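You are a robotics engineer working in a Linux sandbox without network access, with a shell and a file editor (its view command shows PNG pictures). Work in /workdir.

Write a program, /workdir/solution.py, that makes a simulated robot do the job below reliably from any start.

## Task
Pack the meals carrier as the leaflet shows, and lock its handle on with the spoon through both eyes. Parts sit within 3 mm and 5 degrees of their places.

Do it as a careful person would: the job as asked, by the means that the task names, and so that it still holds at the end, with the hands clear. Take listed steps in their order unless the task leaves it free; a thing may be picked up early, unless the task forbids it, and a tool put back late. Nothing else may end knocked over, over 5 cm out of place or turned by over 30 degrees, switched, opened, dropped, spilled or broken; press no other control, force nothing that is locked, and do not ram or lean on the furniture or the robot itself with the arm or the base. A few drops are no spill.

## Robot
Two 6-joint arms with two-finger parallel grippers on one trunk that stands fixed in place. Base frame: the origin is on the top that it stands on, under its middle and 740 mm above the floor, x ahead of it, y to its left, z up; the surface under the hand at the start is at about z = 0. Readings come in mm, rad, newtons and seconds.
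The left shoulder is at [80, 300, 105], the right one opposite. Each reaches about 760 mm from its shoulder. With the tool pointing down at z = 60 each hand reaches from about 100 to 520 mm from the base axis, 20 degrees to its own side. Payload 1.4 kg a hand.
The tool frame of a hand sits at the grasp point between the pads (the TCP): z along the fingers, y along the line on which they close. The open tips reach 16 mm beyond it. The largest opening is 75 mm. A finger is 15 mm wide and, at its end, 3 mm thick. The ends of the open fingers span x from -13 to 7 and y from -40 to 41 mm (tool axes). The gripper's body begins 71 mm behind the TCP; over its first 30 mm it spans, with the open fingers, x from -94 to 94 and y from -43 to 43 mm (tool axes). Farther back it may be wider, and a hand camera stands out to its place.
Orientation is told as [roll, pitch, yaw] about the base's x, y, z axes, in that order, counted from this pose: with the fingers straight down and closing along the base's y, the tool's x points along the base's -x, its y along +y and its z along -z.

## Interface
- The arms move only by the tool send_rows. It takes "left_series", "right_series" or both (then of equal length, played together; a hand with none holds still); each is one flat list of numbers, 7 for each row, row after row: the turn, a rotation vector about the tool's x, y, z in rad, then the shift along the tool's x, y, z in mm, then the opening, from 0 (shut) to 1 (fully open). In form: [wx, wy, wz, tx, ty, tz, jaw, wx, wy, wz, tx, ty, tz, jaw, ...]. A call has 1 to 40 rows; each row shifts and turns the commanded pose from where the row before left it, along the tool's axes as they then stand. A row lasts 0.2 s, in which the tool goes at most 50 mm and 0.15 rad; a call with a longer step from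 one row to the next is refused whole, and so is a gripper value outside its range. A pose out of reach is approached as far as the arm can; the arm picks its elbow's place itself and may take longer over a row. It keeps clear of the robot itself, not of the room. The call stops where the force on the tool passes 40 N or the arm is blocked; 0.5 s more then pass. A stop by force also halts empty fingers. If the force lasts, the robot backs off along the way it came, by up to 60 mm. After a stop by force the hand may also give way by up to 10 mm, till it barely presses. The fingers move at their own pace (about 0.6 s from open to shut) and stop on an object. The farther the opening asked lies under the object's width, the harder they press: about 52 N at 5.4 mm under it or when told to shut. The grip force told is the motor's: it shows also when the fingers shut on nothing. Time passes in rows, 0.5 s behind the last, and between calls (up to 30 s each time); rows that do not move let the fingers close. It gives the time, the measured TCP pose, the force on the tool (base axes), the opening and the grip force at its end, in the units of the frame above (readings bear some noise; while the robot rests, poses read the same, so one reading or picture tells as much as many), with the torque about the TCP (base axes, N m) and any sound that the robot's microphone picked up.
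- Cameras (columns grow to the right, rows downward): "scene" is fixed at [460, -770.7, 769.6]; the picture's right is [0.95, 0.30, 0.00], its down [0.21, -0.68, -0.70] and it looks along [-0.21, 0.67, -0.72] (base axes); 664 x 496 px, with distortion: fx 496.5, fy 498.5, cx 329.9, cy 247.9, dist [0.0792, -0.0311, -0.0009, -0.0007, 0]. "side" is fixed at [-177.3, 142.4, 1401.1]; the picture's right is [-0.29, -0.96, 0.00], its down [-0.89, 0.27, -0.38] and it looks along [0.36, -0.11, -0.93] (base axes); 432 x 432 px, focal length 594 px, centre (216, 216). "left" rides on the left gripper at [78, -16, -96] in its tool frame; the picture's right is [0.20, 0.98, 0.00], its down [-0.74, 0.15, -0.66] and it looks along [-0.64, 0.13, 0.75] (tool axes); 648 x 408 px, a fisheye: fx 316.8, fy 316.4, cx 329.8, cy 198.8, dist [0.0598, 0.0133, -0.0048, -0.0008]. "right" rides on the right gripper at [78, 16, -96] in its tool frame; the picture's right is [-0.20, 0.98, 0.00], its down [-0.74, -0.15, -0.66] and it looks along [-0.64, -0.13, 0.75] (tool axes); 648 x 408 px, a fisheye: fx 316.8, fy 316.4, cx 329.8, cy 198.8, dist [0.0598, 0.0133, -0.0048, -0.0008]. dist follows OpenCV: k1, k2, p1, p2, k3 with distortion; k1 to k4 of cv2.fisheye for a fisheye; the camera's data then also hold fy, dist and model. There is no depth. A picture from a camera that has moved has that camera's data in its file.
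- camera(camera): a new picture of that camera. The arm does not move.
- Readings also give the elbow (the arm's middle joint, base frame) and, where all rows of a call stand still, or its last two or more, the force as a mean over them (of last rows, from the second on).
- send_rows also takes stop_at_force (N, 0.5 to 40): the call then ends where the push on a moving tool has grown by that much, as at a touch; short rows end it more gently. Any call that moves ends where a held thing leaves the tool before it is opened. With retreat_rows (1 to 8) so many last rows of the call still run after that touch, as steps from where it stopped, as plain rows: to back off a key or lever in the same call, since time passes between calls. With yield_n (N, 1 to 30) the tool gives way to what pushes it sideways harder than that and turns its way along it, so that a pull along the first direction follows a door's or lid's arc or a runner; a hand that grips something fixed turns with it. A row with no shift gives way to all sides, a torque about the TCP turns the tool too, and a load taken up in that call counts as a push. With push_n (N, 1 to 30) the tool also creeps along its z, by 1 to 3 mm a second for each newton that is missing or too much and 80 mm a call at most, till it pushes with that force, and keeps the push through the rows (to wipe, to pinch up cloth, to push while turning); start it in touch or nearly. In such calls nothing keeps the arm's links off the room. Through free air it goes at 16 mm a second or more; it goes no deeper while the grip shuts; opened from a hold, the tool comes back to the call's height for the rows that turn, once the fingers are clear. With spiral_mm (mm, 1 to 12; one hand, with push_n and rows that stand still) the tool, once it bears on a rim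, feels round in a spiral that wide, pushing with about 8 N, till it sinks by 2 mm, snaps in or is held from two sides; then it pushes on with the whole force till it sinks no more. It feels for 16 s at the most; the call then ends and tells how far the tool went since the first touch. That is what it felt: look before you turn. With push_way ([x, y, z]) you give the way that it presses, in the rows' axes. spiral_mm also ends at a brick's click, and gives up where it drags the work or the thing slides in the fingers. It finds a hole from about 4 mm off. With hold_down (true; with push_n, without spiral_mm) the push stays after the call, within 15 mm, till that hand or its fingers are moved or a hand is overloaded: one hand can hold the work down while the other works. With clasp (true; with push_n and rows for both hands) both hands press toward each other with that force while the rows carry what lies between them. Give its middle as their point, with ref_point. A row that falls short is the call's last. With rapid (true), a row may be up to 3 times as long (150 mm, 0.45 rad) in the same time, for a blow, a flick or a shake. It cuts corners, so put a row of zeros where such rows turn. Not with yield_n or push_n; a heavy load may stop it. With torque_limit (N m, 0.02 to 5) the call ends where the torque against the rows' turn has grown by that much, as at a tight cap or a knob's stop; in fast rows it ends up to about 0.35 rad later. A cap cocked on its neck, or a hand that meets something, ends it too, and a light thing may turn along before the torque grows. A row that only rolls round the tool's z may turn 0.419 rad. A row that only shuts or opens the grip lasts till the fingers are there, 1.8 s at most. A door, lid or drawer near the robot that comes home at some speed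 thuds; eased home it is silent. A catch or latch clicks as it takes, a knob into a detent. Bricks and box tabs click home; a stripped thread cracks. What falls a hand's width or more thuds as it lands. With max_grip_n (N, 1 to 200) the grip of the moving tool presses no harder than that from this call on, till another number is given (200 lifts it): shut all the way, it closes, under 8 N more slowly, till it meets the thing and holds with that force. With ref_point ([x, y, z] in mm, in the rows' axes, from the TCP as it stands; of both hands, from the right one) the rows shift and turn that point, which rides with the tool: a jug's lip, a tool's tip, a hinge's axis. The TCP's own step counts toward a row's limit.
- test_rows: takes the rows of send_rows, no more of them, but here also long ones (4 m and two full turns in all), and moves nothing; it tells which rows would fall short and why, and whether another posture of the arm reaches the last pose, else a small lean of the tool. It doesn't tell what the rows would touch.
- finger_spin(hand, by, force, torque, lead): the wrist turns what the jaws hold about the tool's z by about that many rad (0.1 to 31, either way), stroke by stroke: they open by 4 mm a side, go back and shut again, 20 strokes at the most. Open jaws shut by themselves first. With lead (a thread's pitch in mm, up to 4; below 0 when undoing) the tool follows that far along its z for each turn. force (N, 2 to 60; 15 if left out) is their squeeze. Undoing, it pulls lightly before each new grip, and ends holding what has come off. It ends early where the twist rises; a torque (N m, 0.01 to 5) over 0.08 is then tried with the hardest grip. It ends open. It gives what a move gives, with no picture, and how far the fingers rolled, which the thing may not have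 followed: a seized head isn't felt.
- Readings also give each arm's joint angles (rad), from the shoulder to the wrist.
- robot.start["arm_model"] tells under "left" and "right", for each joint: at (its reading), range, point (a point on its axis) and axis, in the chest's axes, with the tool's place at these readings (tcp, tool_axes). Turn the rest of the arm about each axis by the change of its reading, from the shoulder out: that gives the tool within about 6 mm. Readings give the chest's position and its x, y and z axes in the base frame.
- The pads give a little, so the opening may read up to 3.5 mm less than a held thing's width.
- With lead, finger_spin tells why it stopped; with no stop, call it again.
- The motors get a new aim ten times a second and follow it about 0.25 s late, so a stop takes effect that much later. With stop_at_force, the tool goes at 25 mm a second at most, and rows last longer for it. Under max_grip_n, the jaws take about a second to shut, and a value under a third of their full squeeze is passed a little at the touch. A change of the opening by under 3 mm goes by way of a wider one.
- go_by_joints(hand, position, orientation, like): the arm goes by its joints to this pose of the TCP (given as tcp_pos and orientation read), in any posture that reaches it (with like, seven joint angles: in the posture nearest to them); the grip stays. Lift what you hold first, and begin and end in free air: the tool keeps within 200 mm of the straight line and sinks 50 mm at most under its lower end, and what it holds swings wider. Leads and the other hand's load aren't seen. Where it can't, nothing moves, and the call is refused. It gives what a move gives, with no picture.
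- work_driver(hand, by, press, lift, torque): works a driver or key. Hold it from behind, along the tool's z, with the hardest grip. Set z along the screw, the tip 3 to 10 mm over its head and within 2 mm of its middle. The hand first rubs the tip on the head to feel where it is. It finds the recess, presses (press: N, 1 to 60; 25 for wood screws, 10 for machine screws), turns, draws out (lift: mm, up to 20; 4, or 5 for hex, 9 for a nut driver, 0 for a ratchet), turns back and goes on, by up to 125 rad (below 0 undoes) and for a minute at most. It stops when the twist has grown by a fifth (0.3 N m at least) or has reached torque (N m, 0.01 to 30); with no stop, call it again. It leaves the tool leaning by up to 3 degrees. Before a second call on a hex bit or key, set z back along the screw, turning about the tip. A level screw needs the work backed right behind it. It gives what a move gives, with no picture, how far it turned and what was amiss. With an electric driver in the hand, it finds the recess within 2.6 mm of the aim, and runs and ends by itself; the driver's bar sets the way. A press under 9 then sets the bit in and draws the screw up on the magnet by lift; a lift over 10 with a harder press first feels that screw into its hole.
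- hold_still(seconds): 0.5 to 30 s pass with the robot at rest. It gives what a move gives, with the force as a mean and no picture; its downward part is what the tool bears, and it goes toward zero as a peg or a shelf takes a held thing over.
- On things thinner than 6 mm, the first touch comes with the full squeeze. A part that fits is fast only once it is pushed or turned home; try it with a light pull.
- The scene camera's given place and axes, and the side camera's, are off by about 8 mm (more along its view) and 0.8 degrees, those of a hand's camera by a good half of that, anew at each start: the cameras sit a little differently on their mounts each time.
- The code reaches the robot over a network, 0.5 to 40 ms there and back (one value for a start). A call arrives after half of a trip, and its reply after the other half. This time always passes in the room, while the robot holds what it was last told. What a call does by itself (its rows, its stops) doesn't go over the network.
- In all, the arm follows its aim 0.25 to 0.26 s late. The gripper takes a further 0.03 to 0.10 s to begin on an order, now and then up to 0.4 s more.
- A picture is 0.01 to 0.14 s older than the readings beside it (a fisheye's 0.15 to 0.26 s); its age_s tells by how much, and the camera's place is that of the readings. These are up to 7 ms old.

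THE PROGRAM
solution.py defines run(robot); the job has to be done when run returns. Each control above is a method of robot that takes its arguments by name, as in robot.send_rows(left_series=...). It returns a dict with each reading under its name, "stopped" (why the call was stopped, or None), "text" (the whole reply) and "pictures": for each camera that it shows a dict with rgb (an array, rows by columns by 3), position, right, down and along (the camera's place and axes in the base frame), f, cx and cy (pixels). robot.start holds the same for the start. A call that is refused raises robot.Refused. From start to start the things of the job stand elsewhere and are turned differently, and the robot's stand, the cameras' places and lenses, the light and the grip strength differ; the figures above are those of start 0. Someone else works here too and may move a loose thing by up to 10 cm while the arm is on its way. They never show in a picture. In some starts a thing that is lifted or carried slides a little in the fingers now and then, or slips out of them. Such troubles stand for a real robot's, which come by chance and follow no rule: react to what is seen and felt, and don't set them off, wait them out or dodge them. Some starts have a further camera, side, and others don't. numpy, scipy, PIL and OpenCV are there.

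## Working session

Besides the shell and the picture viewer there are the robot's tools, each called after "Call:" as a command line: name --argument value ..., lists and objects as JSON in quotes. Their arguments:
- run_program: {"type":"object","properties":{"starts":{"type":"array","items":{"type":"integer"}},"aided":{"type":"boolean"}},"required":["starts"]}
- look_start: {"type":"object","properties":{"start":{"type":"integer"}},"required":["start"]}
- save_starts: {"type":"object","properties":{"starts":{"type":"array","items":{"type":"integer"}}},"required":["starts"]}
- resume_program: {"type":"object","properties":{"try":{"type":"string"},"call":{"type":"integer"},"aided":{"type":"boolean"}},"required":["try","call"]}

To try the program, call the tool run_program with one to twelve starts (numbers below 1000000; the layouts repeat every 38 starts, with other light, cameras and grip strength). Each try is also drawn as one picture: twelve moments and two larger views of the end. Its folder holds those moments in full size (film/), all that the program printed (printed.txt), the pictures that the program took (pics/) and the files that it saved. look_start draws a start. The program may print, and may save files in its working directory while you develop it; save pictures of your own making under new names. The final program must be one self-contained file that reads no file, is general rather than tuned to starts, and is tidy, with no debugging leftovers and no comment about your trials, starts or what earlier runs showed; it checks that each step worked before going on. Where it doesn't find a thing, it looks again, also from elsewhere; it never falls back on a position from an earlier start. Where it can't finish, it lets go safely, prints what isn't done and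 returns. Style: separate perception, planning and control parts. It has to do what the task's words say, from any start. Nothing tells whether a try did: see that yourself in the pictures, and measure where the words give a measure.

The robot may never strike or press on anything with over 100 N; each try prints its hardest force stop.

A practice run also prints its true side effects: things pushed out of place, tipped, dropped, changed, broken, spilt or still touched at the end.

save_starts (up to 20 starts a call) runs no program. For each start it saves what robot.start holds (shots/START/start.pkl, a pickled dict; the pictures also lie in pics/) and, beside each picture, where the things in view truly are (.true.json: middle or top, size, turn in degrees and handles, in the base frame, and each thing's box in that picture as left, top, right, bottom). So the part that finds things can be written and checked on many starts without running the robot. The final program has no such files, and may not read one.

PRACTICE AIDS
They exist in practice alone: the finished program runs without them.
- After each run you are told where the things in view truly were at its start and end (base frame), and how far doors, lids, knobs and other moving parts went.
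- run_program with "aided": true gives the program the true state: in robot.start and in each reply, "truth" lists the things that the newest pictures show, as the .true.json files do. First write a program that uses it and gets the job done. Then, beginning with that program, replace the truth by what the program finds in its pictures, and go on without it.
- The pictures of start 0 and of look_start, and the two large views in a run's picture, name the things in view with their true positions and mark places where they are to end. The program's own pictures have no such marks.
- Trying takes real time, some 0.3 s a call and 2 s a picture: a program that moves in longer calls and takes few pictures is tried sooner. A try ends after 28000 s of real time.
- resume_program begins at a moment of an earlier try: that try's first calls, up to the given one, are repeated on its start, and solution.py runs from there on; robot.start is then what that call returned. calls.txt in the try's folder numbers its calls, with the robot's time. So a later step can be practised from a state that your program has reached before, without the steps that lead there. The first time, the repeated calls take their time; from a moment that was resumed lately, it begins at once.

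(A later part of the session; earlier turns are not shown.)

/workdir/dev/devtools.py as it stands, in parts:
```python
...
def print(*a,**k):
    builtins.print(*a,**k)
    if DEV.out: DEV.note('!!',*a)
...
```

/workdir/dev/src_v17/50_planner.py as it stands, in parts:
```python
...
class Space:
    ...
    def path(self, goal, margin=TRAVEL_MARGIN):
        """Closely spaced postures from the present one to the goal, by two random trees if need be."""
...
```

Call:
run_program --starts '[267,268,269,270,271,272,273,274,275,276,277,278]'

```text
start 267: the program ran to its end; ended at 920 s after 710 calls; force stops 0; side effects: none; picture: runs/039_start267/film.png
truly, at the start (base frame, mm): carrier frame middle [180.0, 26.0, 110.0], turned 91.0 degrees; boiled rice tin middle [215.0, 178.0, 24.0], turned 148.0 degrees; dal tin middle [283.0, -133.0, 24.0], turned 118.0 degrees; chicken curry tin middle [337.0, 398.0, 24.0], turned 114.0 degrees; empty tin middle [293.0, -356.0, 24.0], turned 169.0 degrees; pickle cup middle [352.0, 61.0, 14.0], turned 14.0 degrees; carrier lid middle [532.0, 424.0, 12.0], turned -85.0 degrees; carrier handle middle [396.0, 232.0, 30.0], turned -94.0 degrees; locking spoon middle [453.0, -152.0, 24.0], turned -99.0 degrees; spoon rest middle [454.0, -150.0, 12.0], turned -99.0 degrees; leaflet middle [631.0, 61.0, 133.0], turned -87.0 degrees; dough roll middle [170.0, -640.0, 37.0], turned -90.0 degrees; steel saucer middle [170.0, -640.0, 6.0], turned -90.0 degrees
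truly, at the end (base frame, mm): carrier frame middle [379.0, 40.0, 110.0], turned 38.0 degrees; boiled rice tin middle [380.0, 40.0, 29.0], turned 147.0 degrees; dal tin middle [380.0, 40.0, 71.0], turned 127.0 degrees; chicken curry tin middle [379.0, 40.0, 113.0], turned 91.0 degrees; empty tin middle [380.0, 42.0, 155.0], turned -133.0 degrees; pickle cup middle [381.0, 42.0, 149.0], turned 72.0 degrees; carrier lid middle [379.0, 41.0, 185.0], turned -148.0 degrees; carrier handle middle [380.0, 40.0, 227.0], turned -142.0 degrees; locking spoon middle [364.0, 29.0, 201.0], turned -141.0 degrees; spoon rest middle [454.0, -150.0, 12.0], turned -99.0 degrees
The carrier is packed and locked.

start 268: the program ran to its end; ended at 987 s after 763 calls; force stops 0; side effects: none; picture: runs/039_start268/film.png
truly, at the start (base frame, mm): carrier frame middle [273.0, 127.0, 110.0], turned -177.0 degrees; boiled rice tin middle [289.0, 277.0, 24.0], turned -86.0 degrees; dal tin middle [132.0, -43.0, 24.0], turned -157.0 degrees; chicken curry tin middle [418.0, 299.0, 24.0], turned 6.0 degrees; empty tin middle [293.0, -207.0, 24.0], turned -86.0 degrees; pickle cup middle [301.0, -69.0, 14.0], turned -142.0 degrees; carrier lid middle [352.0, 544.0, 12.0], turned 22.0 degrees; carrier handle middle [441.0, 145.0, 30.0], turned -74.0 degrees; locking spoon middle [434.0, -180.0, 24.0], turned -96.0 degrees; spoon rest middle [435.0, -178.0, 12.0], turned -96.0 degrees; leaflet middle [650.0, 38.0, 133.0], turned -88.0 degrees
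truly, at the end (base frame, mm): carrier frame middle [321.0, 61.0, 110.0], turned -120.0 degrees; boiled rice tin middle [322.0, 61.0, 29.0], turned 142.0 degrees; dal tin middle [322.0, 61.0, 71.0], turned -146.0 degrees; chicken curry tin middle [322.0, 61.0, 113.0], turned -73.0 degrees; empty tin middle [321.0, 61.0, 155.0], turned -59.0 degrees; pickle cup middle [322.0, 62.0, 149.0], turned -152.0 degrees; carrier lid middle [322.0, 61.0, 185.0], turned -34.0 degrees; carrier handle middle [321.0, 60.0, 227.0], turned -120.0 degrees; locking spoon middle [310.0, 45.0, 201.0], turned -120.0 degrees; spoon rest middle [435.0, -178.0, 12.0], turned -96.0 degrees
Setback: the left arm stopped: stopped in row 2 (left hand): the held thing left the tool; the commanded pose is now the measured one
Setback: the left arm stopped: stopped in row 11 (left hand): the held thing left the tool; the commanded pose is now the measured one
The carrier is packed and locked.

start 269: the program ran to its end; ended at 1643 s after 1014 calls; force stops 0; side effects: none; picture: runs/039_start269/film.png
truly, at the start (base frame, mm): carrier frame middle [270.0, -27.0, 110.0], turned -178.0 degrees; boiled rice tin middle [195.0, 126.0, 24.0], turned 44.0 degrees; dal tin middle [293.0, -238.0, 24.0], turned 141.0 degrees; chicken curry tin middle [306.0, 336.0, 24.0], turned -160.0 degrees; empty tin middle [274.0, -451.0, 24.0], turned 27.0 degrees; pickle cup middle [422.0, 75.0, 14.0], turned 61.0 degrees; carrier lid middle [569.0, 246.0, 12.0], turned -53.0 degrees; carrier handle middle [326.0, 129.0, 30.0], turned -93.0 degrees; locking spoon middle [455.0, -272.0, 24.0], turned -98.0 degrees; spoon rest middle [455.0, -271.0, 12.0], turned -98.0 degrees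; leaflet middle [630.0, -95.0, 133.0], turned -99.0 degrees
truly, at the end (base frame, mm): carrier frame middle [430.0, -61.0, 110.0], turned -141.0 degrees; boiled rice tin middle [431.0, -61.0, 29.0], turned -28.0 degrees; dal tin middle [431.0, -60.0, 71.0], turned 140.0 degrees; chicken curry tin middle [431.0, -62.0, 113.0], turned -152.0 degrees; empty tin middle [430.0, -63.0, 155.0], turned 95.0 degrees; pickle cup middle [431.0, -61.0, 149.0], turned 107.0 degrees; carrier lid middle [429.0, -62.0, 185.0], turned -94.0 degrees; carrier handle middle [431.0, -60.0, 227.0], turned -141.0 degrees; locking spoon middle [415.0, -73.0, 201.0], turned -141.0 degrees; spoon rest middle [455.0, -271.0, 12.0], turned -98.0 degrees; leaflet middle [630.0, -95.0, 133.0], turned -99.0 degrees
Setback: the right arm stopped: stopped in row 2 (right hand): the held thing left the tool; the commanded pose is now the measured one
Setback: the cup has moved
Setback: the right arm stopped: stopped in row 2 (right hand): the held thing left the tool; the commanded pose is now the measured one
Setback: not found on the table: cup
Setback: not found on the table: cup
Setback: the cup has yet to be seen upright
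Setback: the right arm stopped: stopped in row 2 (right hand): the held thing left the tool; the commanded pose is now the measured one
The carrier is packed and locked.

start 270: the program ran to its end; ended at 956 s after 696 calls; force stops 0; side effects: none; picture: runs/039_start270/film.png
truly, at the start (base frame, mm): carrier frame middle [209.0, 116.0, 110.0], turned 106.0 degrees; boiled rice tin middle [345.0, 310.0, 24.0], turned 58.0 degrees; dal tin middle [180.0, -63.0, 24.0], turned -83.0 degrees; chicken curry tin middle [258.0, 516.0, 24.0], turned 35.0 degrees; empty tin middle [250.0, -232.0, 24.0], turned -94.0 degrees; pickle cup middle [381.0, -313.0, 14.0], turned -89.0 degrees; carrier lid middle [560.0, 346.0, 12.0], turned 125.0 degrees; carrier handle middle [425.0, 115.0, 30.0], turned 135.0 degrees; locking spoon middle [436.0, -107.0, 24.0], turned -127.0 degrees; spoon rest middle [437.0, -105.0, 12.0], turned -127.0 degrees; leaflet middle [642.0, 5.0, 133.0], turned -88.0 degrees
truly, at the end (base frame, mm): carrier frame middle [240.0, 100.0, 110.0], turned 72.0 degrees; boiled rice tin middle [239.0, 99.0, 29.0], turned -50.0 degrees; dal tin middle [239.0, 100.0, 71.0], turned -108.0 degrees; chicken curry tin middle [240.0, 99.0, 113.0], turned -76.0 degrees; empty tin middle [240.0, 100.0, 155.0], turned -61.0 degrees; pickle cup middle [241.0, 101.0, 149.0], turned -18.0 degrees; carrier lid middle [241.0, 99.0, 185.0], turned 97.0 degrees; carrier handle middle [241.0, 99.0, 227.0], turned 72.0 degrees; locking spoon middle [234.0, 82.0, 201.0], turned -108.0 degrees; spoon rest middle [437.0, -105.0, 12.0], turned -127.0 degrees
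Setback: the right arm stopped: stopped in row 8 (right hand): the held thing left the tool; the commanded pose is now the measured one
Setback: the left arm stopped: stopped in row 9 (left hand): the held thing left the tool; the commanded pose is now the measured one
The carrier is packed and locked.

start 271: the program ran to its end; ended at 1173 s after 878 calls; force stops 0; side effects: none; picture: runs/039_start271/film.png
truly, at the start (base frame, mm): carrier frame middle [282.0, -6.0, 110.0], turned 107.0 degrees; boiled rice tin middle [294.0, 200.0, 24.0], turned 59.0 degrees; dal tin middle [133.0, -82.0, 24.0], turned 180.0 degrees; chicken curry tin middle [341.0, 361.0, 24.0], turned 152.0 degrees; empty tin middle [207.0, -445.0, 24.0], turned 157.0 degrees; pickle cup middle [328.0, -189.0, 14.0], turned 90.0 degrees; carrier lid middle [544.0, 354.0, 12.0], turned 41.0 degrees; carrier handle middle [431.0, 129.0, 30.0], turned -94.0 degrees; locking spoon middle [381.0, -324.0, 24.0], turned -122.0 degrees; spoon rest middle [382.0, -323.0, 12.0], turned -122.0 degrees; leaflet middle [635.0, -11.0, 133.0], turned -96.0 degrees
truly, at the end (base frame, mm): carrier frame middle [301.0, 38.0, 110.0], turned -134.0 degrees; boiled rice tin middle [303.0, 38.0, 29.0], turned 107.0 degrees; dal tin middle [302.0, 38.0, 71.0], turned 174.0 degrees; chicken curry tin middle [303.0, 37.0, 113.0], turned 16.0 degrees; empty tin middle [302.0, 37.0, 155.0], turned -55.0 degrees; pickle cup middle [302.0, 36.0, 149.0], turned 126.0 degrees; carrier lid middle [303.0, 38.0, 185.0], turned -13.0 degrees; carrier handle middle [301.0, 37.0, 227.0], turned -134.0 degrees; locking spoon middle [287.0, 24.0, 201.0], turned -134.0 degrees; spoon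 rest middle [382.0, -323.0, 12.0], turned -122.0 degrees
Setback: the frame does not show where it should be
Setback: the frame does not show where it should be
Setback: the dal tin has moved
Setback: the left arm stopped: stopped in row 2 (left hand): the held thing left the tool; the commanded pose is now the measured one
Setback: the left arm stopped: stopped in row 21 (left hand): the held thing left the tool; the commanded pose is now the measured one
Setback: the left arm stopped: stopped in row 2 (left hand): the held thing left the tool; the commanded pose is now the measured one
The carrier is packed and locked.

start 272: the program ran to its end; ended at 897 s after 685 calls; force stops 0; side effects: none; picture: runs/039_start272/film.png
truly, at the start (base frame, mm): carrier frame middle [281.0, 85.0, 110.0], turned -106.0 degrees; boiled rice tin middle [250.0, 287.0, 24.0], turned 31.0 degrees; dal tin middle [309.0, -114.0, 24.0], turned -84.0 degrees; chicken curry tin middle [313.0, 464.0, 24.0], turned -58.0 degrees; empty tin middle [164.0, -129.0, 24.0], turned -86.0 degrees; pickle cup middle [558.0, -233.0, 14.0], turned 118.0 degrees; carrier lid middle [530.0, 460.0, 12.0], turned 93.0 degrees; carrier handle middle [443.0, 48.0, 30.0], turned -90.0 degrees; locking spoon middle [443.0, -221.0, 24.0], turned -86.0 degrees; spoon rest middle [443.0, -219.0, 12.0], turned -86.0 degrees; leaflet middle [649.0, 143.0, 133.0], turned -95.0 degrees; dough roll middle [170.0, -640.0, 37.0], turned -90.0 degrees; steel saucer middle [170.0, -640.0, 6.0], turned -90.0 degrees
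truly, at the end (base frame, mm): carrier frame middle [282.0, 85.0, 110.0], turned -106.0 degrees; boiled rice tin middle [283.0, 84.0, 29.0], turned -46.0 degrees; dal tin middle [283.0, 85.0, 71.0], turned -40.0 degrees; chicken curry tin middle [282.0, 85.0, 113.0], turned -73.0 degrees; empty tin middle [281.0, 85.0, 155.0], turned -65.0 degrees; pickle cup middle [281.0, 86.0, 149.0], turned 123.0 degrees; carrier lid middle [281.0, 85.0, 185.0], turned 57.0 degrees; carrier handle middle [282.0, 85.0, 227.0], turned -106.0 degrees; locking spoon middle [275.0, 66.0, 201.0], turned -106.0 degrees; spoon rest middle [443.0, -219.0, 12.0], turned -86.0 degrees; leaflet middle [649.0, 143.0, 133.0], turned -95.0 degrees
Setback: the left arm stopped: stopped in row 2 (left hand): the held thing left the tool; the commanded pose is now the measured one
Setback: the left arm stopped: stopped in row 10 (left hand): the held thing left the tool; the commanded pose is now the measured one
Setback: the curry tin does not show where it should be
Setback: the left arm stopped: stopped in row 2 (left hand): the held thing left the tool; the commanded pose is now the measured one
The carrier is packed and locked.

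start 273: the program ran to its end; ended at 887 s after 657 calls; force stops 0; side effects: none; picture: runs/039_start273/film.png
truly, at the start (base frame, mm): carrier frame middle [172.0, -141.0, 110.0], turned 85.0 degrees; boiled rice tin middle [161.0, 18.0, 24.0], turned -161.0 degrees; dal tin middle [307.0, -302.0, 24.0], turned 16.0 degrees; chicken curry tin middle [176.0, 197.0, 24.0], turned -22.0 degrees; empty tin middle [251.0, -529.0, 24.0], turned 93.0 degrees; pickle cup middle [505.0, -379.0, 14.0], turned 63.0 degrees; carrier lid middle [366.0, 224.0, 12.0], turned 111.0 degrees; carrier handle middle [428.0, -43.0, 30.0], turned 153.0 degrees; locking spoon middle [423.0, -408.0, 24.0], turned -101.0 degrees; spoon rest middle [423.0, -406.0, 12.0], turned -101.0 degrees; leaflet middle [652.0, -89.0, 133.0], turned -92.0 degrees
truly, at the end (base frame, mm): carrier frame middle [300.0, 80.0, 110.0], turned 63.0 degrees; boiled rice tin middle [299.0, 80.0, 29.0], turned -127.0 degrees; dal tin middle [299.0, 80.0, 71.0], turned 93.0 degrees; chicken curry tin middle [300.0, 80.0, 113.0], turned -111.0 degrees; empty tin middle [300.0, 80.0, 155.0], turned -175.0 degrees; pickle cup middle [300.0, 80.0, 149.0], turned 127.0 degrees; carrier lid middle [301.0, 81.0, 185.0], turned 95.0 degrees; carrier handle middle [301.0, 79.0, 227.0], turned -117.0 degrees; locking spoon middle [291.0, 62.0, 201.0], turned -117.0 degrees; spoon rest middle [423.0, -406.0, 12.0], turned -101.0 degrees
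The carrier is packed and locked.

start 274: the program ran to its end; ended at 908 s after 651 calls; force stops 0; side effects: none; picture: runs/039_start274/film.png
truly, at the start (base frame, mm): carrier frame middle [233.0, -101.0, 110.0], turned 34.0 degrees; boiled rice tin middle [304.0, 51.0, 24.0], turned 178.0 degrees; dal tin middle [245.0, -307.0, 24.0], turned -167.0 degrees; chicken curry tin middle [162.0, 96.0, 24.0], turned 155.0 degrees; empty tin middle [274.0, -493.0, 24.0], turned 16.0 degrees; pickle cup middle [403.0, -72.0, 14.0], turned -41.0 degrees; carrier lid middle [420.0, 239.0, 12.0], turned -30.0 degrees; carrier handle middle [428.0, 69.0, 30.0], turned -95.0 degrees; locking spoon middle [404.0, -346.0, 24.0], turned -102.0 degrees; spoon rest middle [404.0, -344.0, 12.0], turned -102.0 degrees; leaflet middle [603.0, -195.0, 133.0], turned -86.0 degrees
truly, at the end (base frame, mm): carrier frame middle [280.0, 211.0, 110.0], turned 58.0 degrees; boiled rice tin middle [281.0, 211.0, 29.0], turned -94.0 degrees; dal tin middle [280.0, 211.0, 71.0], turned -118.0 degrees; chicken curry tin middle [281.0, 212.0, 113.0], turned 172.0 degrees; empty tin middle [280.0, 211.0, 155.0], turned 154.0 degrees; pickle cup middle [281.0, 211.0, 149.0], turned -23.0 degrees; carrier lid middle [281.0, 210.0, 185.0], turned -3.0 degrees; carrier handle middle [281.0, 211.0, 227.0], turned -122.0 degrees; locking spoon middle [269.0, 195.0, 201.0], turned -122.0 degrees; spoon rest middle [404.0, -344.0, 12.0], turned -102.0 degrees; leaflet middle [603.0, -195.0, 133.0], turned -86.0 degrees
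Setback: the frame does not show where it should be
The carrier is packed and locked.

start 275: the program ran to its end; ended at 1255 s after 894 calls; force stops 0; side effects: none; picture: runs/039_start275/film.png
truly, at the start (base frame, mm): carrier frame middle [284.0, 179.0, 110.0], turned -2.0 degrees; boiled rice tin middle [203.0, 340.0, 24.0], turned -107.0 degrees; dal tin middle [205.0, 20.0, 24.0], turned -166.0 degrees; chicken curry tin middle [242.0, 501.0, 24.0], turned -169.0 degrees; empty tin middle [173.0, -139.0, 24.0], turned 115.0 degrees; pickle cup middle [395.0, 34.0, 14.0], turned 179.0 degrees; carrier lid middle [433.0, 579.0, 12.0], turned 61.0 degrees; carrier handle middle [379.0, 364.0, 30.0], turned -79.0 degrees; locking spoon middle [418.0, -119.0, 24.0], turned -112.0 degrees; spoon rest middle [419.0, -117.0, 12.0], turned -112.0 degrees; leaflet middle [611.0, 150.0, 133.0], turned -94.0 degrees; dough roll middle [170.0, -540.0, 37.0], turned -90.0 degrees; steel saucer middle [170.0, -540.0, 6.0], turned -90.0 degrees
truly, at the end (base frame, mm): carrier frame middle [335.0, 168.0, 110.0], turned 52.0 degrees; boiled rice tin middle [336.0, 169.0, 29.0], turned -29.0 degrees; dal tin middle [336.0, 168.0, 71.0], turned -119.0 degrees; chicken curry tin middle [336.0, 167.0, 113.0], turned 141.0 degrees; empty tin middle [335.0, 168.0, 155.0], turned -175.0 degrees; pickle cup middle [335.0, 166.0, 149.0], turned 69.0 degrees; carrier lid middle [335.0, 168.0, 185.0], turned -17.0 degrees; carrier handle middle [336.0, 168.0, 227.0], turned -128.0 degrees; locking spoon middle [324.0, 153.0, 201.0], turned -128.0 degrees; spoon rest middle [418.0, -118.0, 12.0], turned -112.0 degrees; dough roll middle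 [170.0, -540.0, 37.0], turned -90.0 degrees; leaflet middle [612.0, 150.0, 133.0], turned -94.0 degrees; steel saucer middle [170.0, -540.0, 6.0], turned -90.0 degrees
Setback: the left arm stopped: stopped in row 2 (left hand): the held thing left the tool; the commanded pose is now the measured one
Setback: the left arm stopped: stopped in row 2 (left hand): the held thing left the tool; the commanded pose is now the measured one
Setback: the left arm stopped: stopped in row 24 (left hand): the held thing left the tool; the commanded pose is now the measured one
Setback: the cup is not in the frame
Setback: the cup has yet to be seen upright
Setback: the left arm stopped: stopped in row 13 (left hand): the held thing left the tool; the commanded pose is now the measured one
The carrier is packed and locked.

start 276: the program ran to its end; ended at 827 s after 607 calls; force stops 0; side effects: none; picture: runs/039_start276/film.png
truly, at the start (base frame, mm): carrier frame middle [384.0, -160.0, 110.0], turned 22.0 degrees; boiled rice tin middle [163.0, 65.0, 24.0], turned 61.0 degrees; dal tin middle [214.0, -354.0, 24.0], turned 124.0 degrees; chicken curry tin middle [193.0, 271.0, 24.0], turned 136.0 degrees; empty tin middle [357.0, -551.0, 24.0], turned -6.0 degrees; pickle cup middle [250.0, -91.0, 14.0], turned 34.0 degrees; carrier lid middle [433.0, 187.0, 12.0], turned 37.0 degrees; carrier handle middle [443.0, 12.0, 30.0], turned -91.0 degrees; locking spoon middle [348.0, -355.0, 24.0], turned -87.0 degrees; spoon rest middle [348.0, -353.0, 12.0], turned -87.0 degrees; leaflet middle [608.0, -124.0, 133.0], turned -90.0 degrees
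truly, at the end (base frame, mm): carrier frame middle [301.0, 122.0, 110.0], turned 66.0 degrees; boiled rice tin middle [303.0, 122.0, 29.0], turned -4.0 degrees; dal tin middle [302.0, 123.0, 71.0], turned -151.0 degrees; chicken curry tin middle [302.0, 122.0, 113.0], turned 155.0 degrees; empty tin middle [302.0, 123.0, 155.0], turned 90.0 degrees; pickle cup middle [302.0, 122.0, 149.0], turned 69.0 degrees; carrier lid middle [301.0, 122.0, 185.0], turned 52.0 degrees; carrier handle middle [302.0, 122.0, 227.0], turned -114.0 degrees; locking spoon middle [293.0, 104.0, 201.0], turned -114.0 degrees; spoon rest middle [348.0, -353.0, 12.0], turned -87.0 degrees; leaflet middle [608.0, -124.0, 133.0], turned -90.0 degrees
The carrier is packed and locked.

start 277: the program ran to its end; ended at 926 s after 704 calls; force stops 0; side effects: none; picture: runs/039_start277/film.png
truly, at the start (base frame, mm): carrier frame middle [184.0, -12.0, 110.0], turned -139.0 degrees; boiled rice tin middle [160.0, 158.0, 24.0], turned -24.0 degrees; dal tin middle [354.0, -59.0, 24.0], turned -173.0 degrees; chicken curry tin middle [280.0, 339.0, 24.0], turned 107.0 degrees; empty tin middle [329.0, -329.0, 24.0], turned 107.0 degrees; pickle cup middle [304.0, 151.0, 14.0], turned -19.0 degrees; carrier lid middle [429.0, 385.0, 12.0], turned 15.0 degrees; carrier handle middle [450.0, 135.0, 30.0], turned -103.0 degrees; locking spoon middle [492.0, -263.0, 24.0], turned -85.0 degrees; spoon rest middle [492.0, -261.0, 12.0], turned -85.0 degrees; leaflet middle [652.0, 31.0, 133.0], turned -86.0 degrees
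truly, at the end (base frame, mm): carrier frame middle [282.0, 70.0, 110.0], turned -115.0 degrees; boiled rice tin middle [283.0, 71.0, 29.0], turned -13.0 degrees; dal tin middle [282.0, 71.0, 71.0], turned -108.0 degrees; chicken curry tin middle [282.0, 70.0, 113.0], turned -10.0 degrees; empty tin middle [282.0, 70.0, 155.0], turned 162.0 degrees; pickle cup middle [282.0, 69.0, 149.0], turned 16.0 degrees; carrier lid middle [283.0, 70.0, 185.0], turned -20.0 degrees; carrier handle middle [283.0, 69.0, 227.0], turned -115.0 degrees; locking spoon middle [273.0, 52.0, 201.0], turned -115.0 degrees; spoon rest middle [492.0, -261.0, 12.0], turned -85.0 degrees
The carrier is packed and locked.

start 278: the program ran to its end; ended at 996 s after 751 calls; force stops 0; side effects: none; picture: runs/039_start278/film.png
truly, at the start (base frame, mm): carrier frame middle [271.0, -154.0, 110.0], turned 160.0 degrees; boiled rice tin middle [133.0, 44.0, 24.0], turned 95.0 degrees; dal tin middle [198.0, -382.0, 24.0], turned -167.0 degrees; chicken curry tin middle [167.0, 187.0, 24.0], turned -18.0 degrees; empty tin middle [287.0, -558.0, 24.0], turned -174.0 degrees; pickle cup middle [310.0, -304.0, 14.0], turned 64.0 degrees; carrier lid middle [463.0, 223.0, 12.0], turned 86.0 degrees; carrier handle middle [351.0, 70.0, 30.0], turned 42.0 degrees; locking spoon middle [409.0, -387.0, 24.0], turned -81.0 degrees; spoon rest middle [409.0, -385.0, 12.0], turned -81.0 degrees; leaflet middle [617.0, -194.0, 133.0], turned -95.0 degrees
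truly, at the end (base frame, mm): carrier frame middle [440.0, -50.0, 110.0], turned -141.0 degrees; boiled rice tin middle [441.0, -50.0, 29.0], turned 89.0 degrees; dal tin middle [441.0, -50.0, 71.0], turned -62.0 degrees; chicken curry tin middle [441.0, -50.0, 113.0], turned -147.0 degrees; empty tin middle [440.0, -51.0, 155.0], turned -151.0 degrees; pickle cup middle [440.0, -50.0, 149.0], turned 123.0 degrees; carrier lid middle [440.0, -50.0, 185.0], turned 46.0 degrees; carrier handle middle [440.0, -49.0, 227.0], turned 39.0 degrees; locking spoon middle [425.0, -62.0, 201.0], turned -141.0 degrees; spoon rest middle [409.0, -385.0, 12.0], turned -81.0 degrees; leaflet middle [617.0, -194.0, 133.0], turned -95.0 degrees
Setback: the right arm stopped: stopped in row 2 (right hand): the held thing left the tool; the commanded pose is now the measured one
Setback: the empty tin does not show where it should be
Setback: the right arm stopped: stopped in row 17 (right hand): the held thing left the tool; the commanded pose is now the measured one
The carrier is packed and locked.
```

View /workdir/runs/039_start269/film.png

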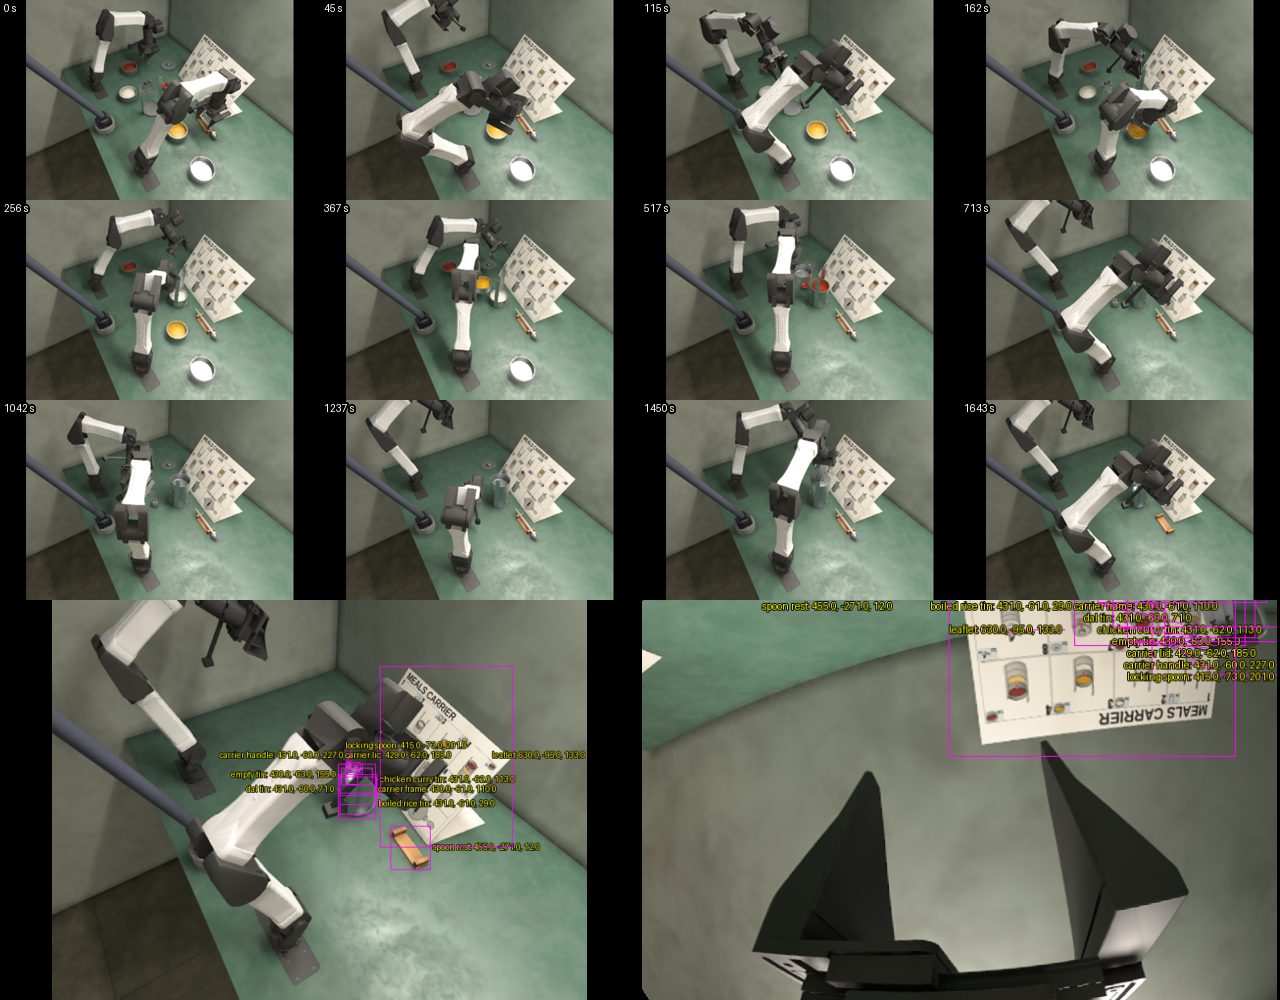

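```bash
cd /workdir && cat > dev/check039.py <<'E'
import numpy as np
# frame xy yaw; rice dal curry empty cup lid handle xy; handle yaw; spoon xy yaw
R={267:((379,40,38),[(380,40),(380,40),(379,40),(380,42),(381,42),(379,41),(380,40)],-142,(364,29,-141)),
268:((321,61,-120),[(322,61),(322,61),(322,61),(321,61),(322,62),(322,61),(321,60)],-120,(310,45,-120)),
269:((430,-61,-141),[(431,-61),(431,-60),(431,-62),(430,-63),(431,-61),(429,-62),(431,-60)],-141,(415,-73,-141)),
270:((240,100,72),[(239,99),(239,100),(240,99),(240,100),(241,101),(241,99),(241,99)],72,(234,82,-108)),
271:((301,38,-134),[(303,38),(302,38),(303,37),(302,37),(302,36),(303,38),(301,37)],-134,(287,24,-134)),
272:((282,85,-106),[(283,84),(283,85),(282,85),(281,85),(281,86),(281,85),(282,85)],-106,(275,66,-106)),
273:((300,80,63),[(299,80),(299,80),(300,80),(300,80),(300,80),(301,81),(301,79)],-117,(291,62,-117)),
274:((280,211,58),[(281,211),(280,211),(281,212),(280,211),(281,211),(281,210),(281,211)],-122,(269,195,-122)),
275:((335,168,52),[(336,169),(336,168),(336,167),(335,168),(335,166),(335,168),(336,168)],-128,(324,153,-128)),
276:((301,122,66),[(303,122),(302,123),(302,122),(302,123),(302,122),(301,122),(302,122)],-114,(293,104,-114)),
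277:((282,70,-115),[(283,71),(282,71),(282,70),(282,70),(282,69),(283,70),(283,69)],-115,(273,52,-115)),
278:((440,-50,-141),[(441,-50),(441,-50),(441,-50),(440,-51),(440,-50),(440,-50),(440,-49)],39,(425,-62,-141))}
for s,(f,p,hy,sp) in R.items():
    d=np.linalg.norm(np.array(p)-f[:2],axis=1)
    print(s,d.round(1),'cup-tin %.1f'%np.linalg.norm(np.subtract(p[4],p[3])),'handle',(hy-f[2]+90)%180-90,'spoon %.1f'%np.linalg.norm(np.subtract(sp[:2],f[:2])),(sp[2]-f[2]+90)%180-90)
E
python dev/check039.py; for d in runs/039*; do echo $d $(grep -c "left the tool" $d/printed.txt) $(grep -ci "thud" $d/calls.txt); done
```

```text
267 [1.  1.  0.  2.2 2.8 1.  1. ] cup-tin 1.0 handle 0 spoon 18.6 1
268 [1.  1.  1.  0.  1.4 1.  1. ] cup-tin 1.4 handle 0 spoon 19.4 0
269 [1.  1.4 1.4 2.  1.  1.4 1.4] cup-tin 2.2 handle 0 spoon 19.2 0
270 [1.4 1.  1.  0.  1.4 1.4 1.4] cup-tin 1.4 handle 0 spoon 19.0 0
271 [2.  1.  2.2 1.4 2.2 2.  1. ] cup-tin 1.0 handle 0 spoon 19.8 0
272 [1.4 1.  0.  1.  1.4 1.  0. ] cup-tin 1.0 handle 0 spoon 20.2 0
273 [1.  1.  0.  0.  0.  1.4 1.4] cup-tin 0.0 handle 0 spoon 20.1 0
274 [1.  0.  1.4 0.  1.  1.4 1. ] cup-tin 1.0 handle 0 spoon 19.4 0
275 [1.4 1.  1.4 0.  2.  0.  1. ] cup-tin 2.0 handle 0 spoon 18.6 0
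276 [2.  1.4 1.  1.4 1.  0.  1. ] cup-tin 1.0 handle 0 spoon 19.7 0
277 [1.4 1.  0.  0.  1.  1.  1.4] cup-tin 1.0 handle 0 spoon 20.1 0
278 [1. 1. 1. 1. 0. 0. 1.] cup-tin 1.0 handle 0 spoon 19.2 0
runs/039_start267 0 0
runs/039_start268 2 0
runs/039_start269 3 0
runs/039_start270 2 0
runs/039_start271 3 0
runs/039_start272 3 0
runs/039_start273 0 0
runs/039_start274 0 0
runs/039_start275 4 0
runs/039_start276 0 0
runs/039_start277 0 0
runs/039_start278 2 0
```

```bash
cd /workdir && cmp solution.py dev/final_v17.py && echo same && grep -nE "open\(|pickle\.|truth|import os|DEV|imwrite" solution.py; grep -n "^import\|^from" solution.py; ls runs/039_start269/pics | tail -8; tail -12 runs/039_start269/calls.txt | cut -c1-160; grep -n "def inspect\|def verify\|def review\|def finish\|def run" -A22 src/70_job.py | tail -90
```

```text
same
1318:    """The first finds were linearised far from the truth: weigh all their evidence anew."""
14:import contextlib
15:import copy
16:import functools
17:import itertools
18:from collections import namedtuple
20:import cv2
21:import numpy as np
22:from scipy.spatial import ConvexHull
23:from scipy.spatial.distance import cdist
24:from scipy.spatial.transform import Rotation
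988_left.json
988_left.png
995_left.json
995_left.png
998_right.json
998_right.png
999_left.json
999_left.png
1003 1629.0 s send_rows
1004 1629.9 s send_rows
1005 1630.8 s send_rows
1006 1631.9 s send_rows
1007 1632.8 s send_rows
1008 1633.7 s send_rows
1009 1634.7 s send_rows
1010 1635.4 s send_rows
1011 1636.1 s send_rows
1012 1639.7 s send_rows
1013 1642.0 s send_rows
1014 1643.3 s send_rows
303:    def inspect(self, name):
304-        """Look at a part in the frame with each hand in turn."""
305-        belief = self.belief
306-        admit_disturbance(belief, name, 0.5)
307-        verdicts = []
308-        for hand in HANDS:
309-            self.go_home(OTHER[hand])
310-            point = apply(belief.pose(name), 20 * UP)
311-            self.travel(hand, plan_station(belief, Space(belief, hand), self.lens, [name, "frame"], point))
312-            views = [self.snap(hand)]
313-            observe(belief, views, "frame")
314-            verdicts.append(observe(belief, views, name))
315-        if not any(verdicts):
316-            belief.forget(name)
317-            raise Setback(f"the {name} is not in the frame")
318-
319-
320-# =============================================================================
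321-# The job
322-# =============================================================================
323-
324-PATIENCE = 16  # setbacks without a part being packed
325-
--
416:    def finish(self):
417-        """Put down what is still held, take the hands away and tell what is left undone."""
418-        crew = self.crew
419-        for _ in range(3):
420-            with contextlib.suppress(Setback):
421-                crew.recover()
422-                if self.load:
423-                    crew.set_down(self.load)
424-                crew.clear_hands()
425-                break
426-        print("Not packed: " + ", ".join(self.to_pack) if self.to_pack else "The carrier is packed and locked.")
427-
428-
429:def run(robot):
430-    job = Job(robot)
431-    try:
432-        job.work()
433-    except Exception as error:  # whatever has gone wrong, the hands still have to let go and get clear
434-        print("Stopped by", repr(error))
435-        DEV.note(traceback.format_exc())  # DEV
436-    job.finish()
```

```bash
cd /workdir && python - <<'E'
import glob,os
from PIL import Image,ImageDraw
ds=sorted(glob.glob('runs/039_*'))
W,H=486,306
m=Image.new('RGB',(W*3,H*4))
for i,d in enumerate(ds):
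    fs=[f for f in glob.glob(d+'/pics/*.png') if f.endswith(('left.png','right.png'))]
    f=max(fs,key=lambda f:int(os.path.basename(f).split('_')[0]))
    im=Image.open(f).convert('RGB').resize((W,H),Image.LANCZOS)
    ImageDraw.Draw(im).text((4,4),d[-3:]+' '+os.path.basename(f),fill='yellow')
    m.paste(im,(i%3*W,i//3*H))
m.save('dev/ends039.png')
E
```

```text
(no output)
```

View /workdir/dev/ends039.png

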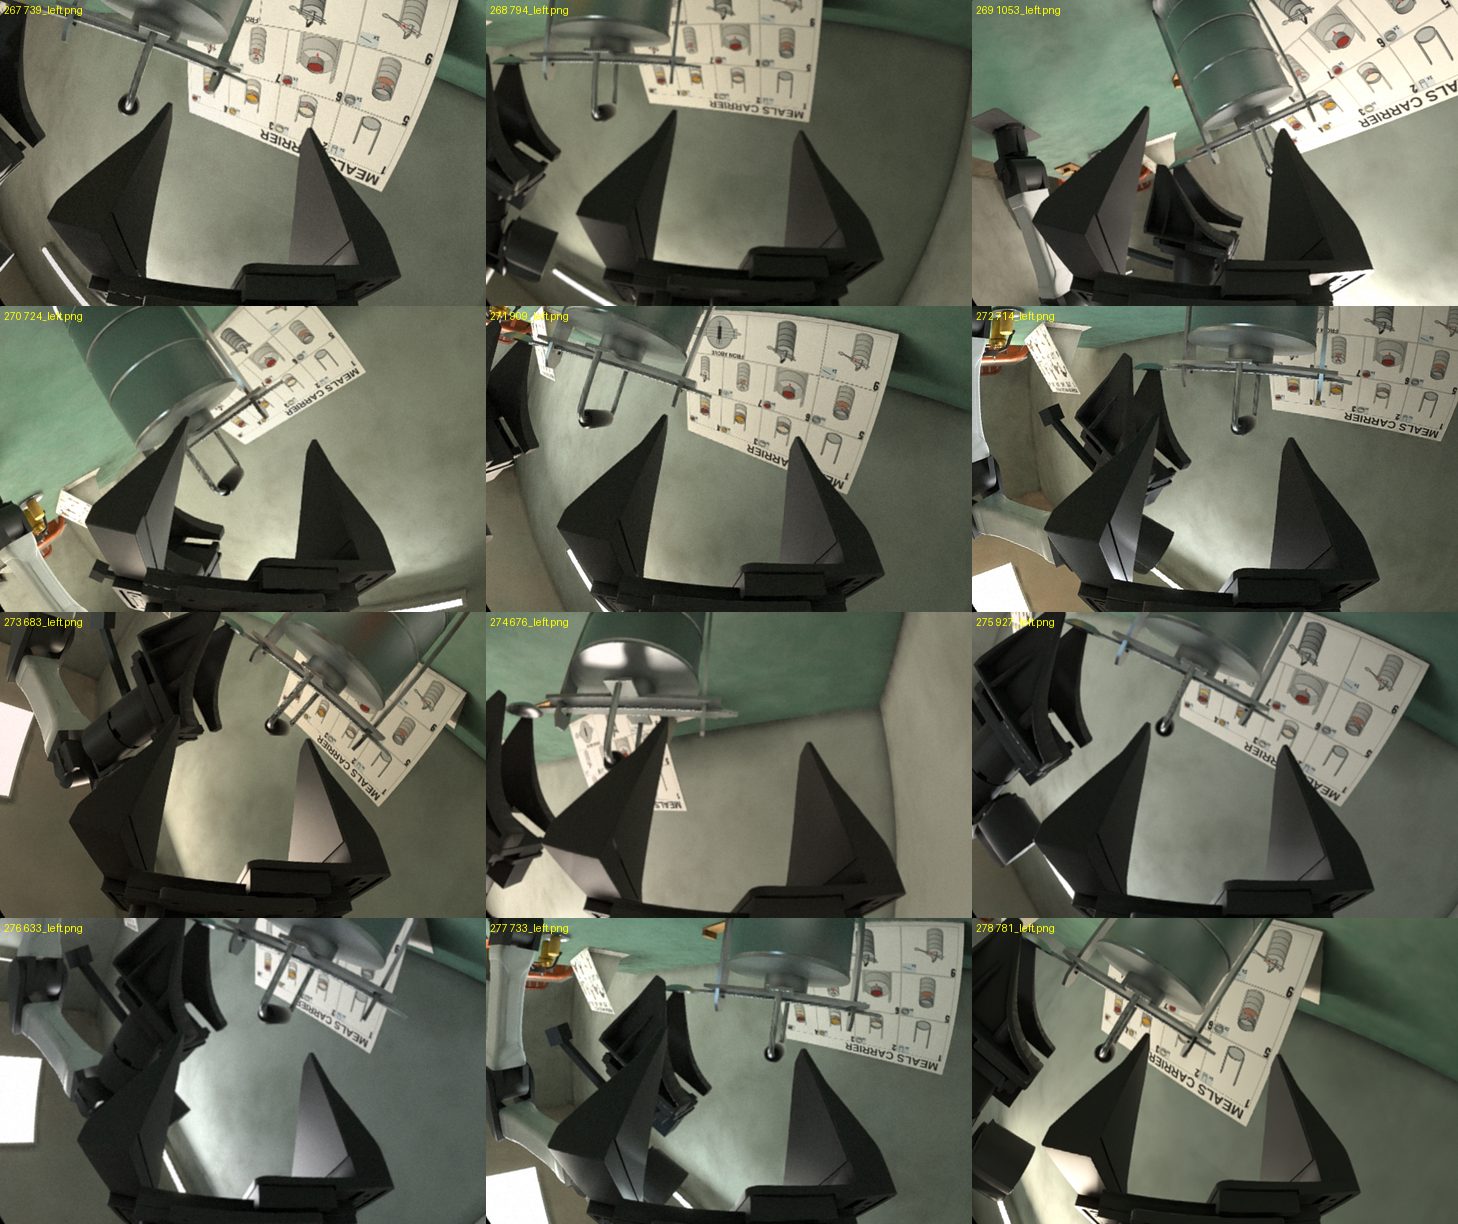

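```bash
cd /workdir && grep -n "yet to be seen upright" -B14 -A3 src/70_job.py | head -60; for s in 269 275; do echo == $s; cat runs/039_start$s/printed.txt | cut -c1-110; grep -v "send_rows$\|camera$" runs/039_start$s/calls.txt | head -12 | cut -c1-140; done; echo; for d in runs/*; do if [ ! -e $d/log.pkl ] && grep -q "packed" $d/printed.txt 2>/dev/null; then echo "$d: $(tail -1 $d/printed.txt | cut -c1-70)"; fi; done | grep -v "^runs/039"
```

```text
367-            crew.inspect(due)
368-            set_anew = due in belief.strays and due != "spoon"  # in its eyes the spoon has no room to fall
369-            if not set_anew and self._accept(due):
370-                return
371-        if self.load and (self.deliveries >= 3 or layout_upset):
372-            self._unload()
373-        self._plan()
374-        name, place = self.moves[0]
375-        DEV.errand(name, place)  # DEV
376-        if not self.load:
377-            self.deliveries = 0
378-            crew.pick(name, place)
379-        if place is not None and tilt_of(place) > TIPPING:
380-            self._unload()
381:            raise Setback(f"the {name} has yet to be seen upright")
382-        self.deliveries += 1
383-        crew.deliver(name, place)
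384-        del self.moves[0], belief.tried[:]
== 269
Setback: the right arm stopped: stopped in row 2 (right hand): the held thing left the tool; the commanded pos
Setback: the cup has moved
Setback: the right arm stopped: stopped in row 2 (right hand): the held thing left the tool; the commanded pos
Setback: not found on the table: cup
Setback: not found on the table: cup
Setback: the cup has yet to be seen upright
Setback: the right arm stopped: stopped in row 2 (right hand): the held thing left the tool; the commanded pos
The carrier is packed and locked.
1 0.8 s go_by_joints
2 1.5 s go_by_joints
193 302.9 s go_by_joints
502 656.0 s go_by_joints
708 1242.5 s go_by_joints
== 275
Setback: the left arm stopped: stopped in row 2 (left hand): the held thing left the tool; the commanded pose 
Setback: the left arm stopped: stopped in row 2 (left hand): the held thing left the tool; the commanded pose 
Setback: the left arm stopped: stopped in row 24 (left hand): the held thing left the tool; the commanded pose
Setback: the cup is not in the frame
Setback: the cup has yet to be seen upright
Setback: the left arm stopped: stopped in row 13 (left hand): the held thing left the tool; the commanded pose
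The carrier is packed and locked.
1 0.8 s go_by_joints
2 1.5 s go_by_joints
157 274.0 s go_by_joints
262 409.2 s go_by_joints
494 667.9 s go_by_joints
732 1033.8 s go_by_joints

runs/030_start195: The carrier is packed and locked.
runs/030_start196: The carrier is packed and locked.
runs/030_start197: Not packed: cup, lid, handle, spoon
runs/030_start198: The carrier is packed and locked.
runs/030_start199: The carrier is packed and locked.
runs/030_start200: The carrier is packed and locked.
runs/030_start201: The carrier is packed and locked.
runs/030_start202: The carrier is packed and locked.
runs/030_start203: The carrier is packed and locked.
runs/030_start204: The carrier is packed and locked.
runs/030_start205: The carrier is packed and locked.
runs/030_start206: The carrier is packed and locked.
runs/036_start243: The carrier is packed and locked.
runs/036_start244: The carrier is packed and locked.
runs/036_start245: The carrier is packed and locked.
runs/036_start246: The carrier is packed and locked.
runs/036_start247: The carrier is packed and locked.
runs/036_start248: Not packed: cup, lid, handle, spoon
runs/036_start249: The carrier is packed and locked.
runs/036_start250: The carrier is packed and locked.
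runs/036_start251: The carrier is packed and locked.
runs/036_start252: The carrier is packed and locked.
runs/036_start253: The carrier is packed and locked.
runs/036_start254: The carrier is packed and locked.
```

```bash
cd /workdir && python - <<'E'
import glob,os
import numpy as np
from PIL import Image,ImageDraw
W,H=300,189
m=Image.new('RGB',(W*5,H*8))
for k,(s,lo,hi) in enumerate(((269,590,790),(275,540,730))):
    n=lambda f:int(os.path.basename(f).split('_')[0])
    fs=sorted((f for f in glob.glob(f'runs/039_start{s}/pics/*.png') if f.endswith(('left.png','right.png')) and lo<=n(f)<=hi),key=n)
    for i,j in enumerate(np.linspace(0,len(fs)-1,20).astype(int)):
        im=Image.open(fs[j]).convert('RGB').resize((W,H),Image.LANCZOS)
        ImageDraw.Draw(im).text((4,4),f'{s} '+os.path.basename(fs[j]),fill='yellow')
        m.paste(im,(i%5*W,(i//5+4*k)*H))
m.save('dev/cups039.png')
E
```

```text
(no output)
```

View /workdir/dev/cups039.png

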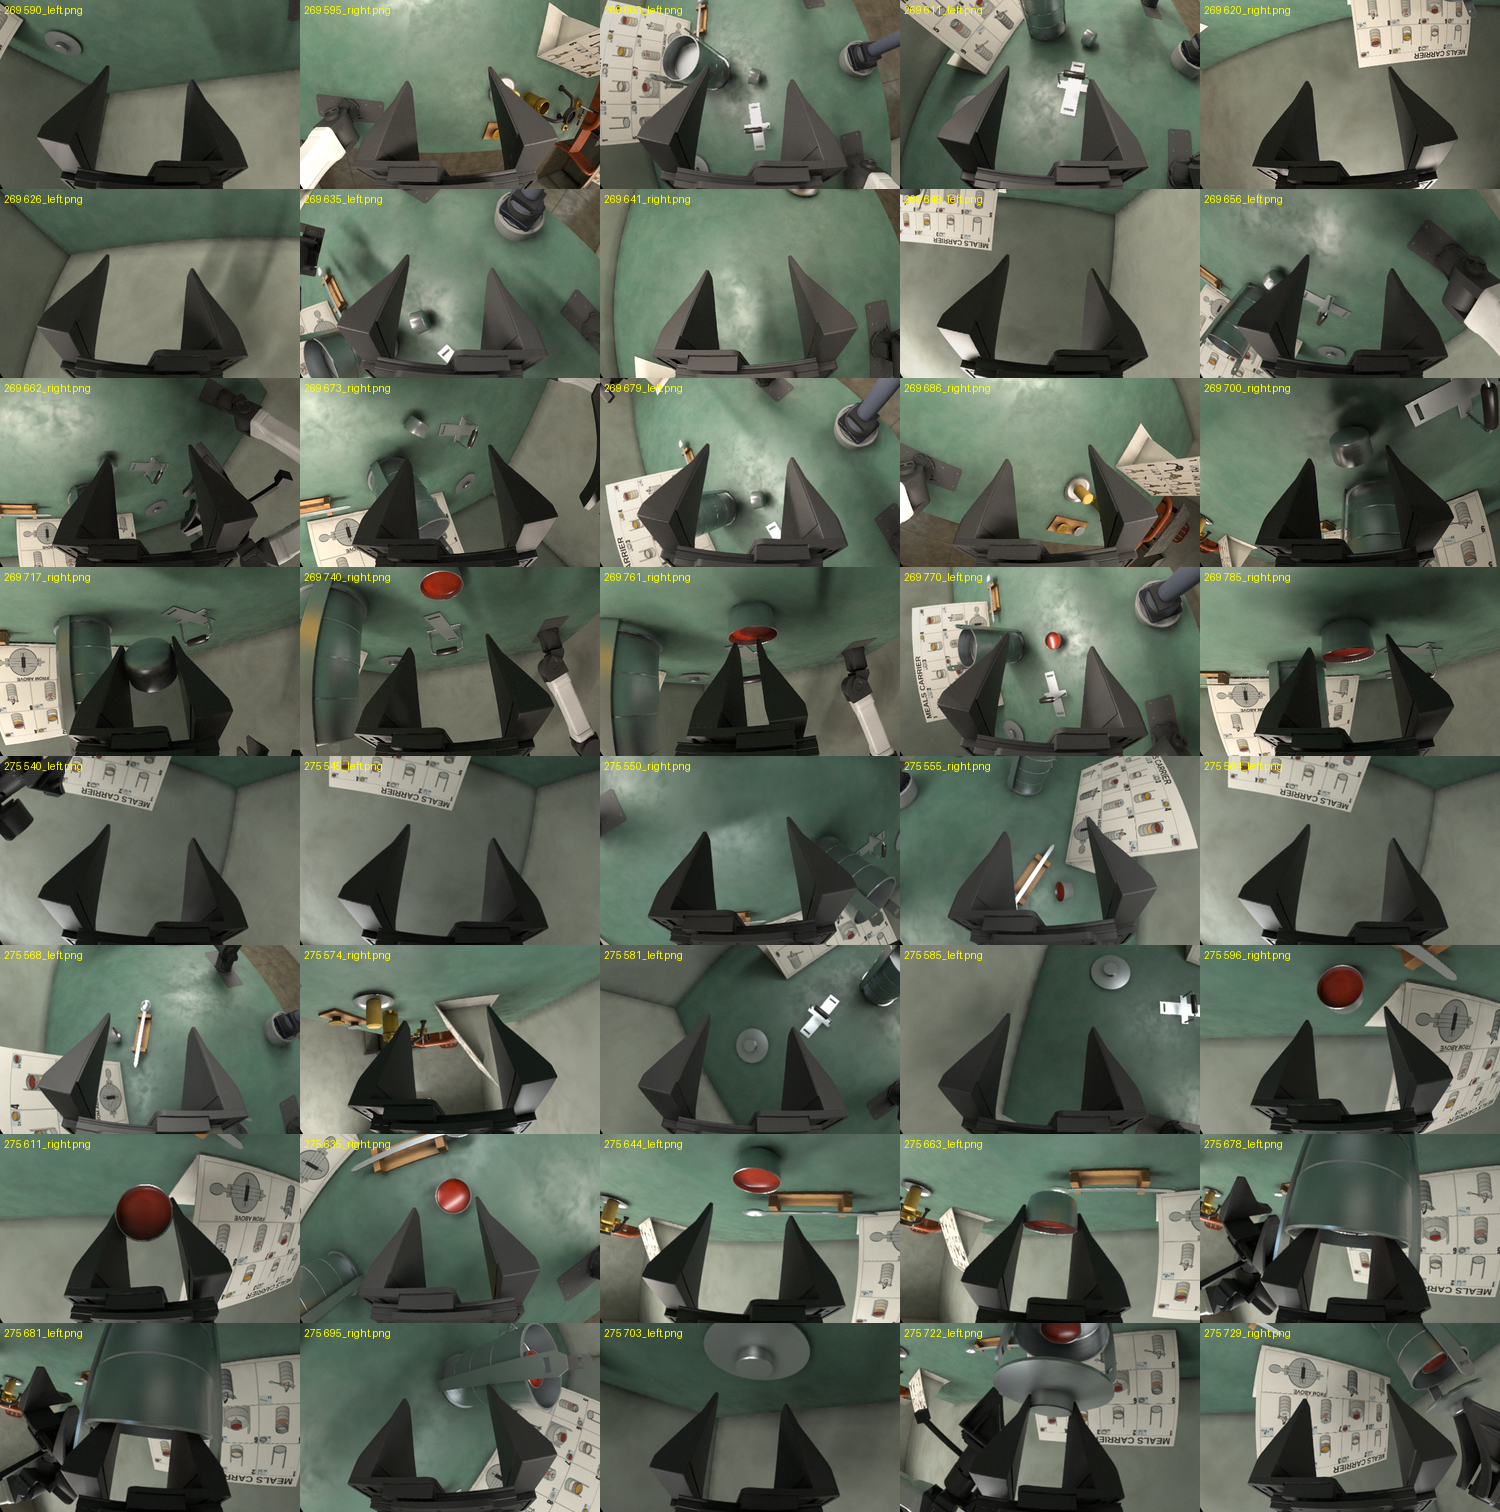

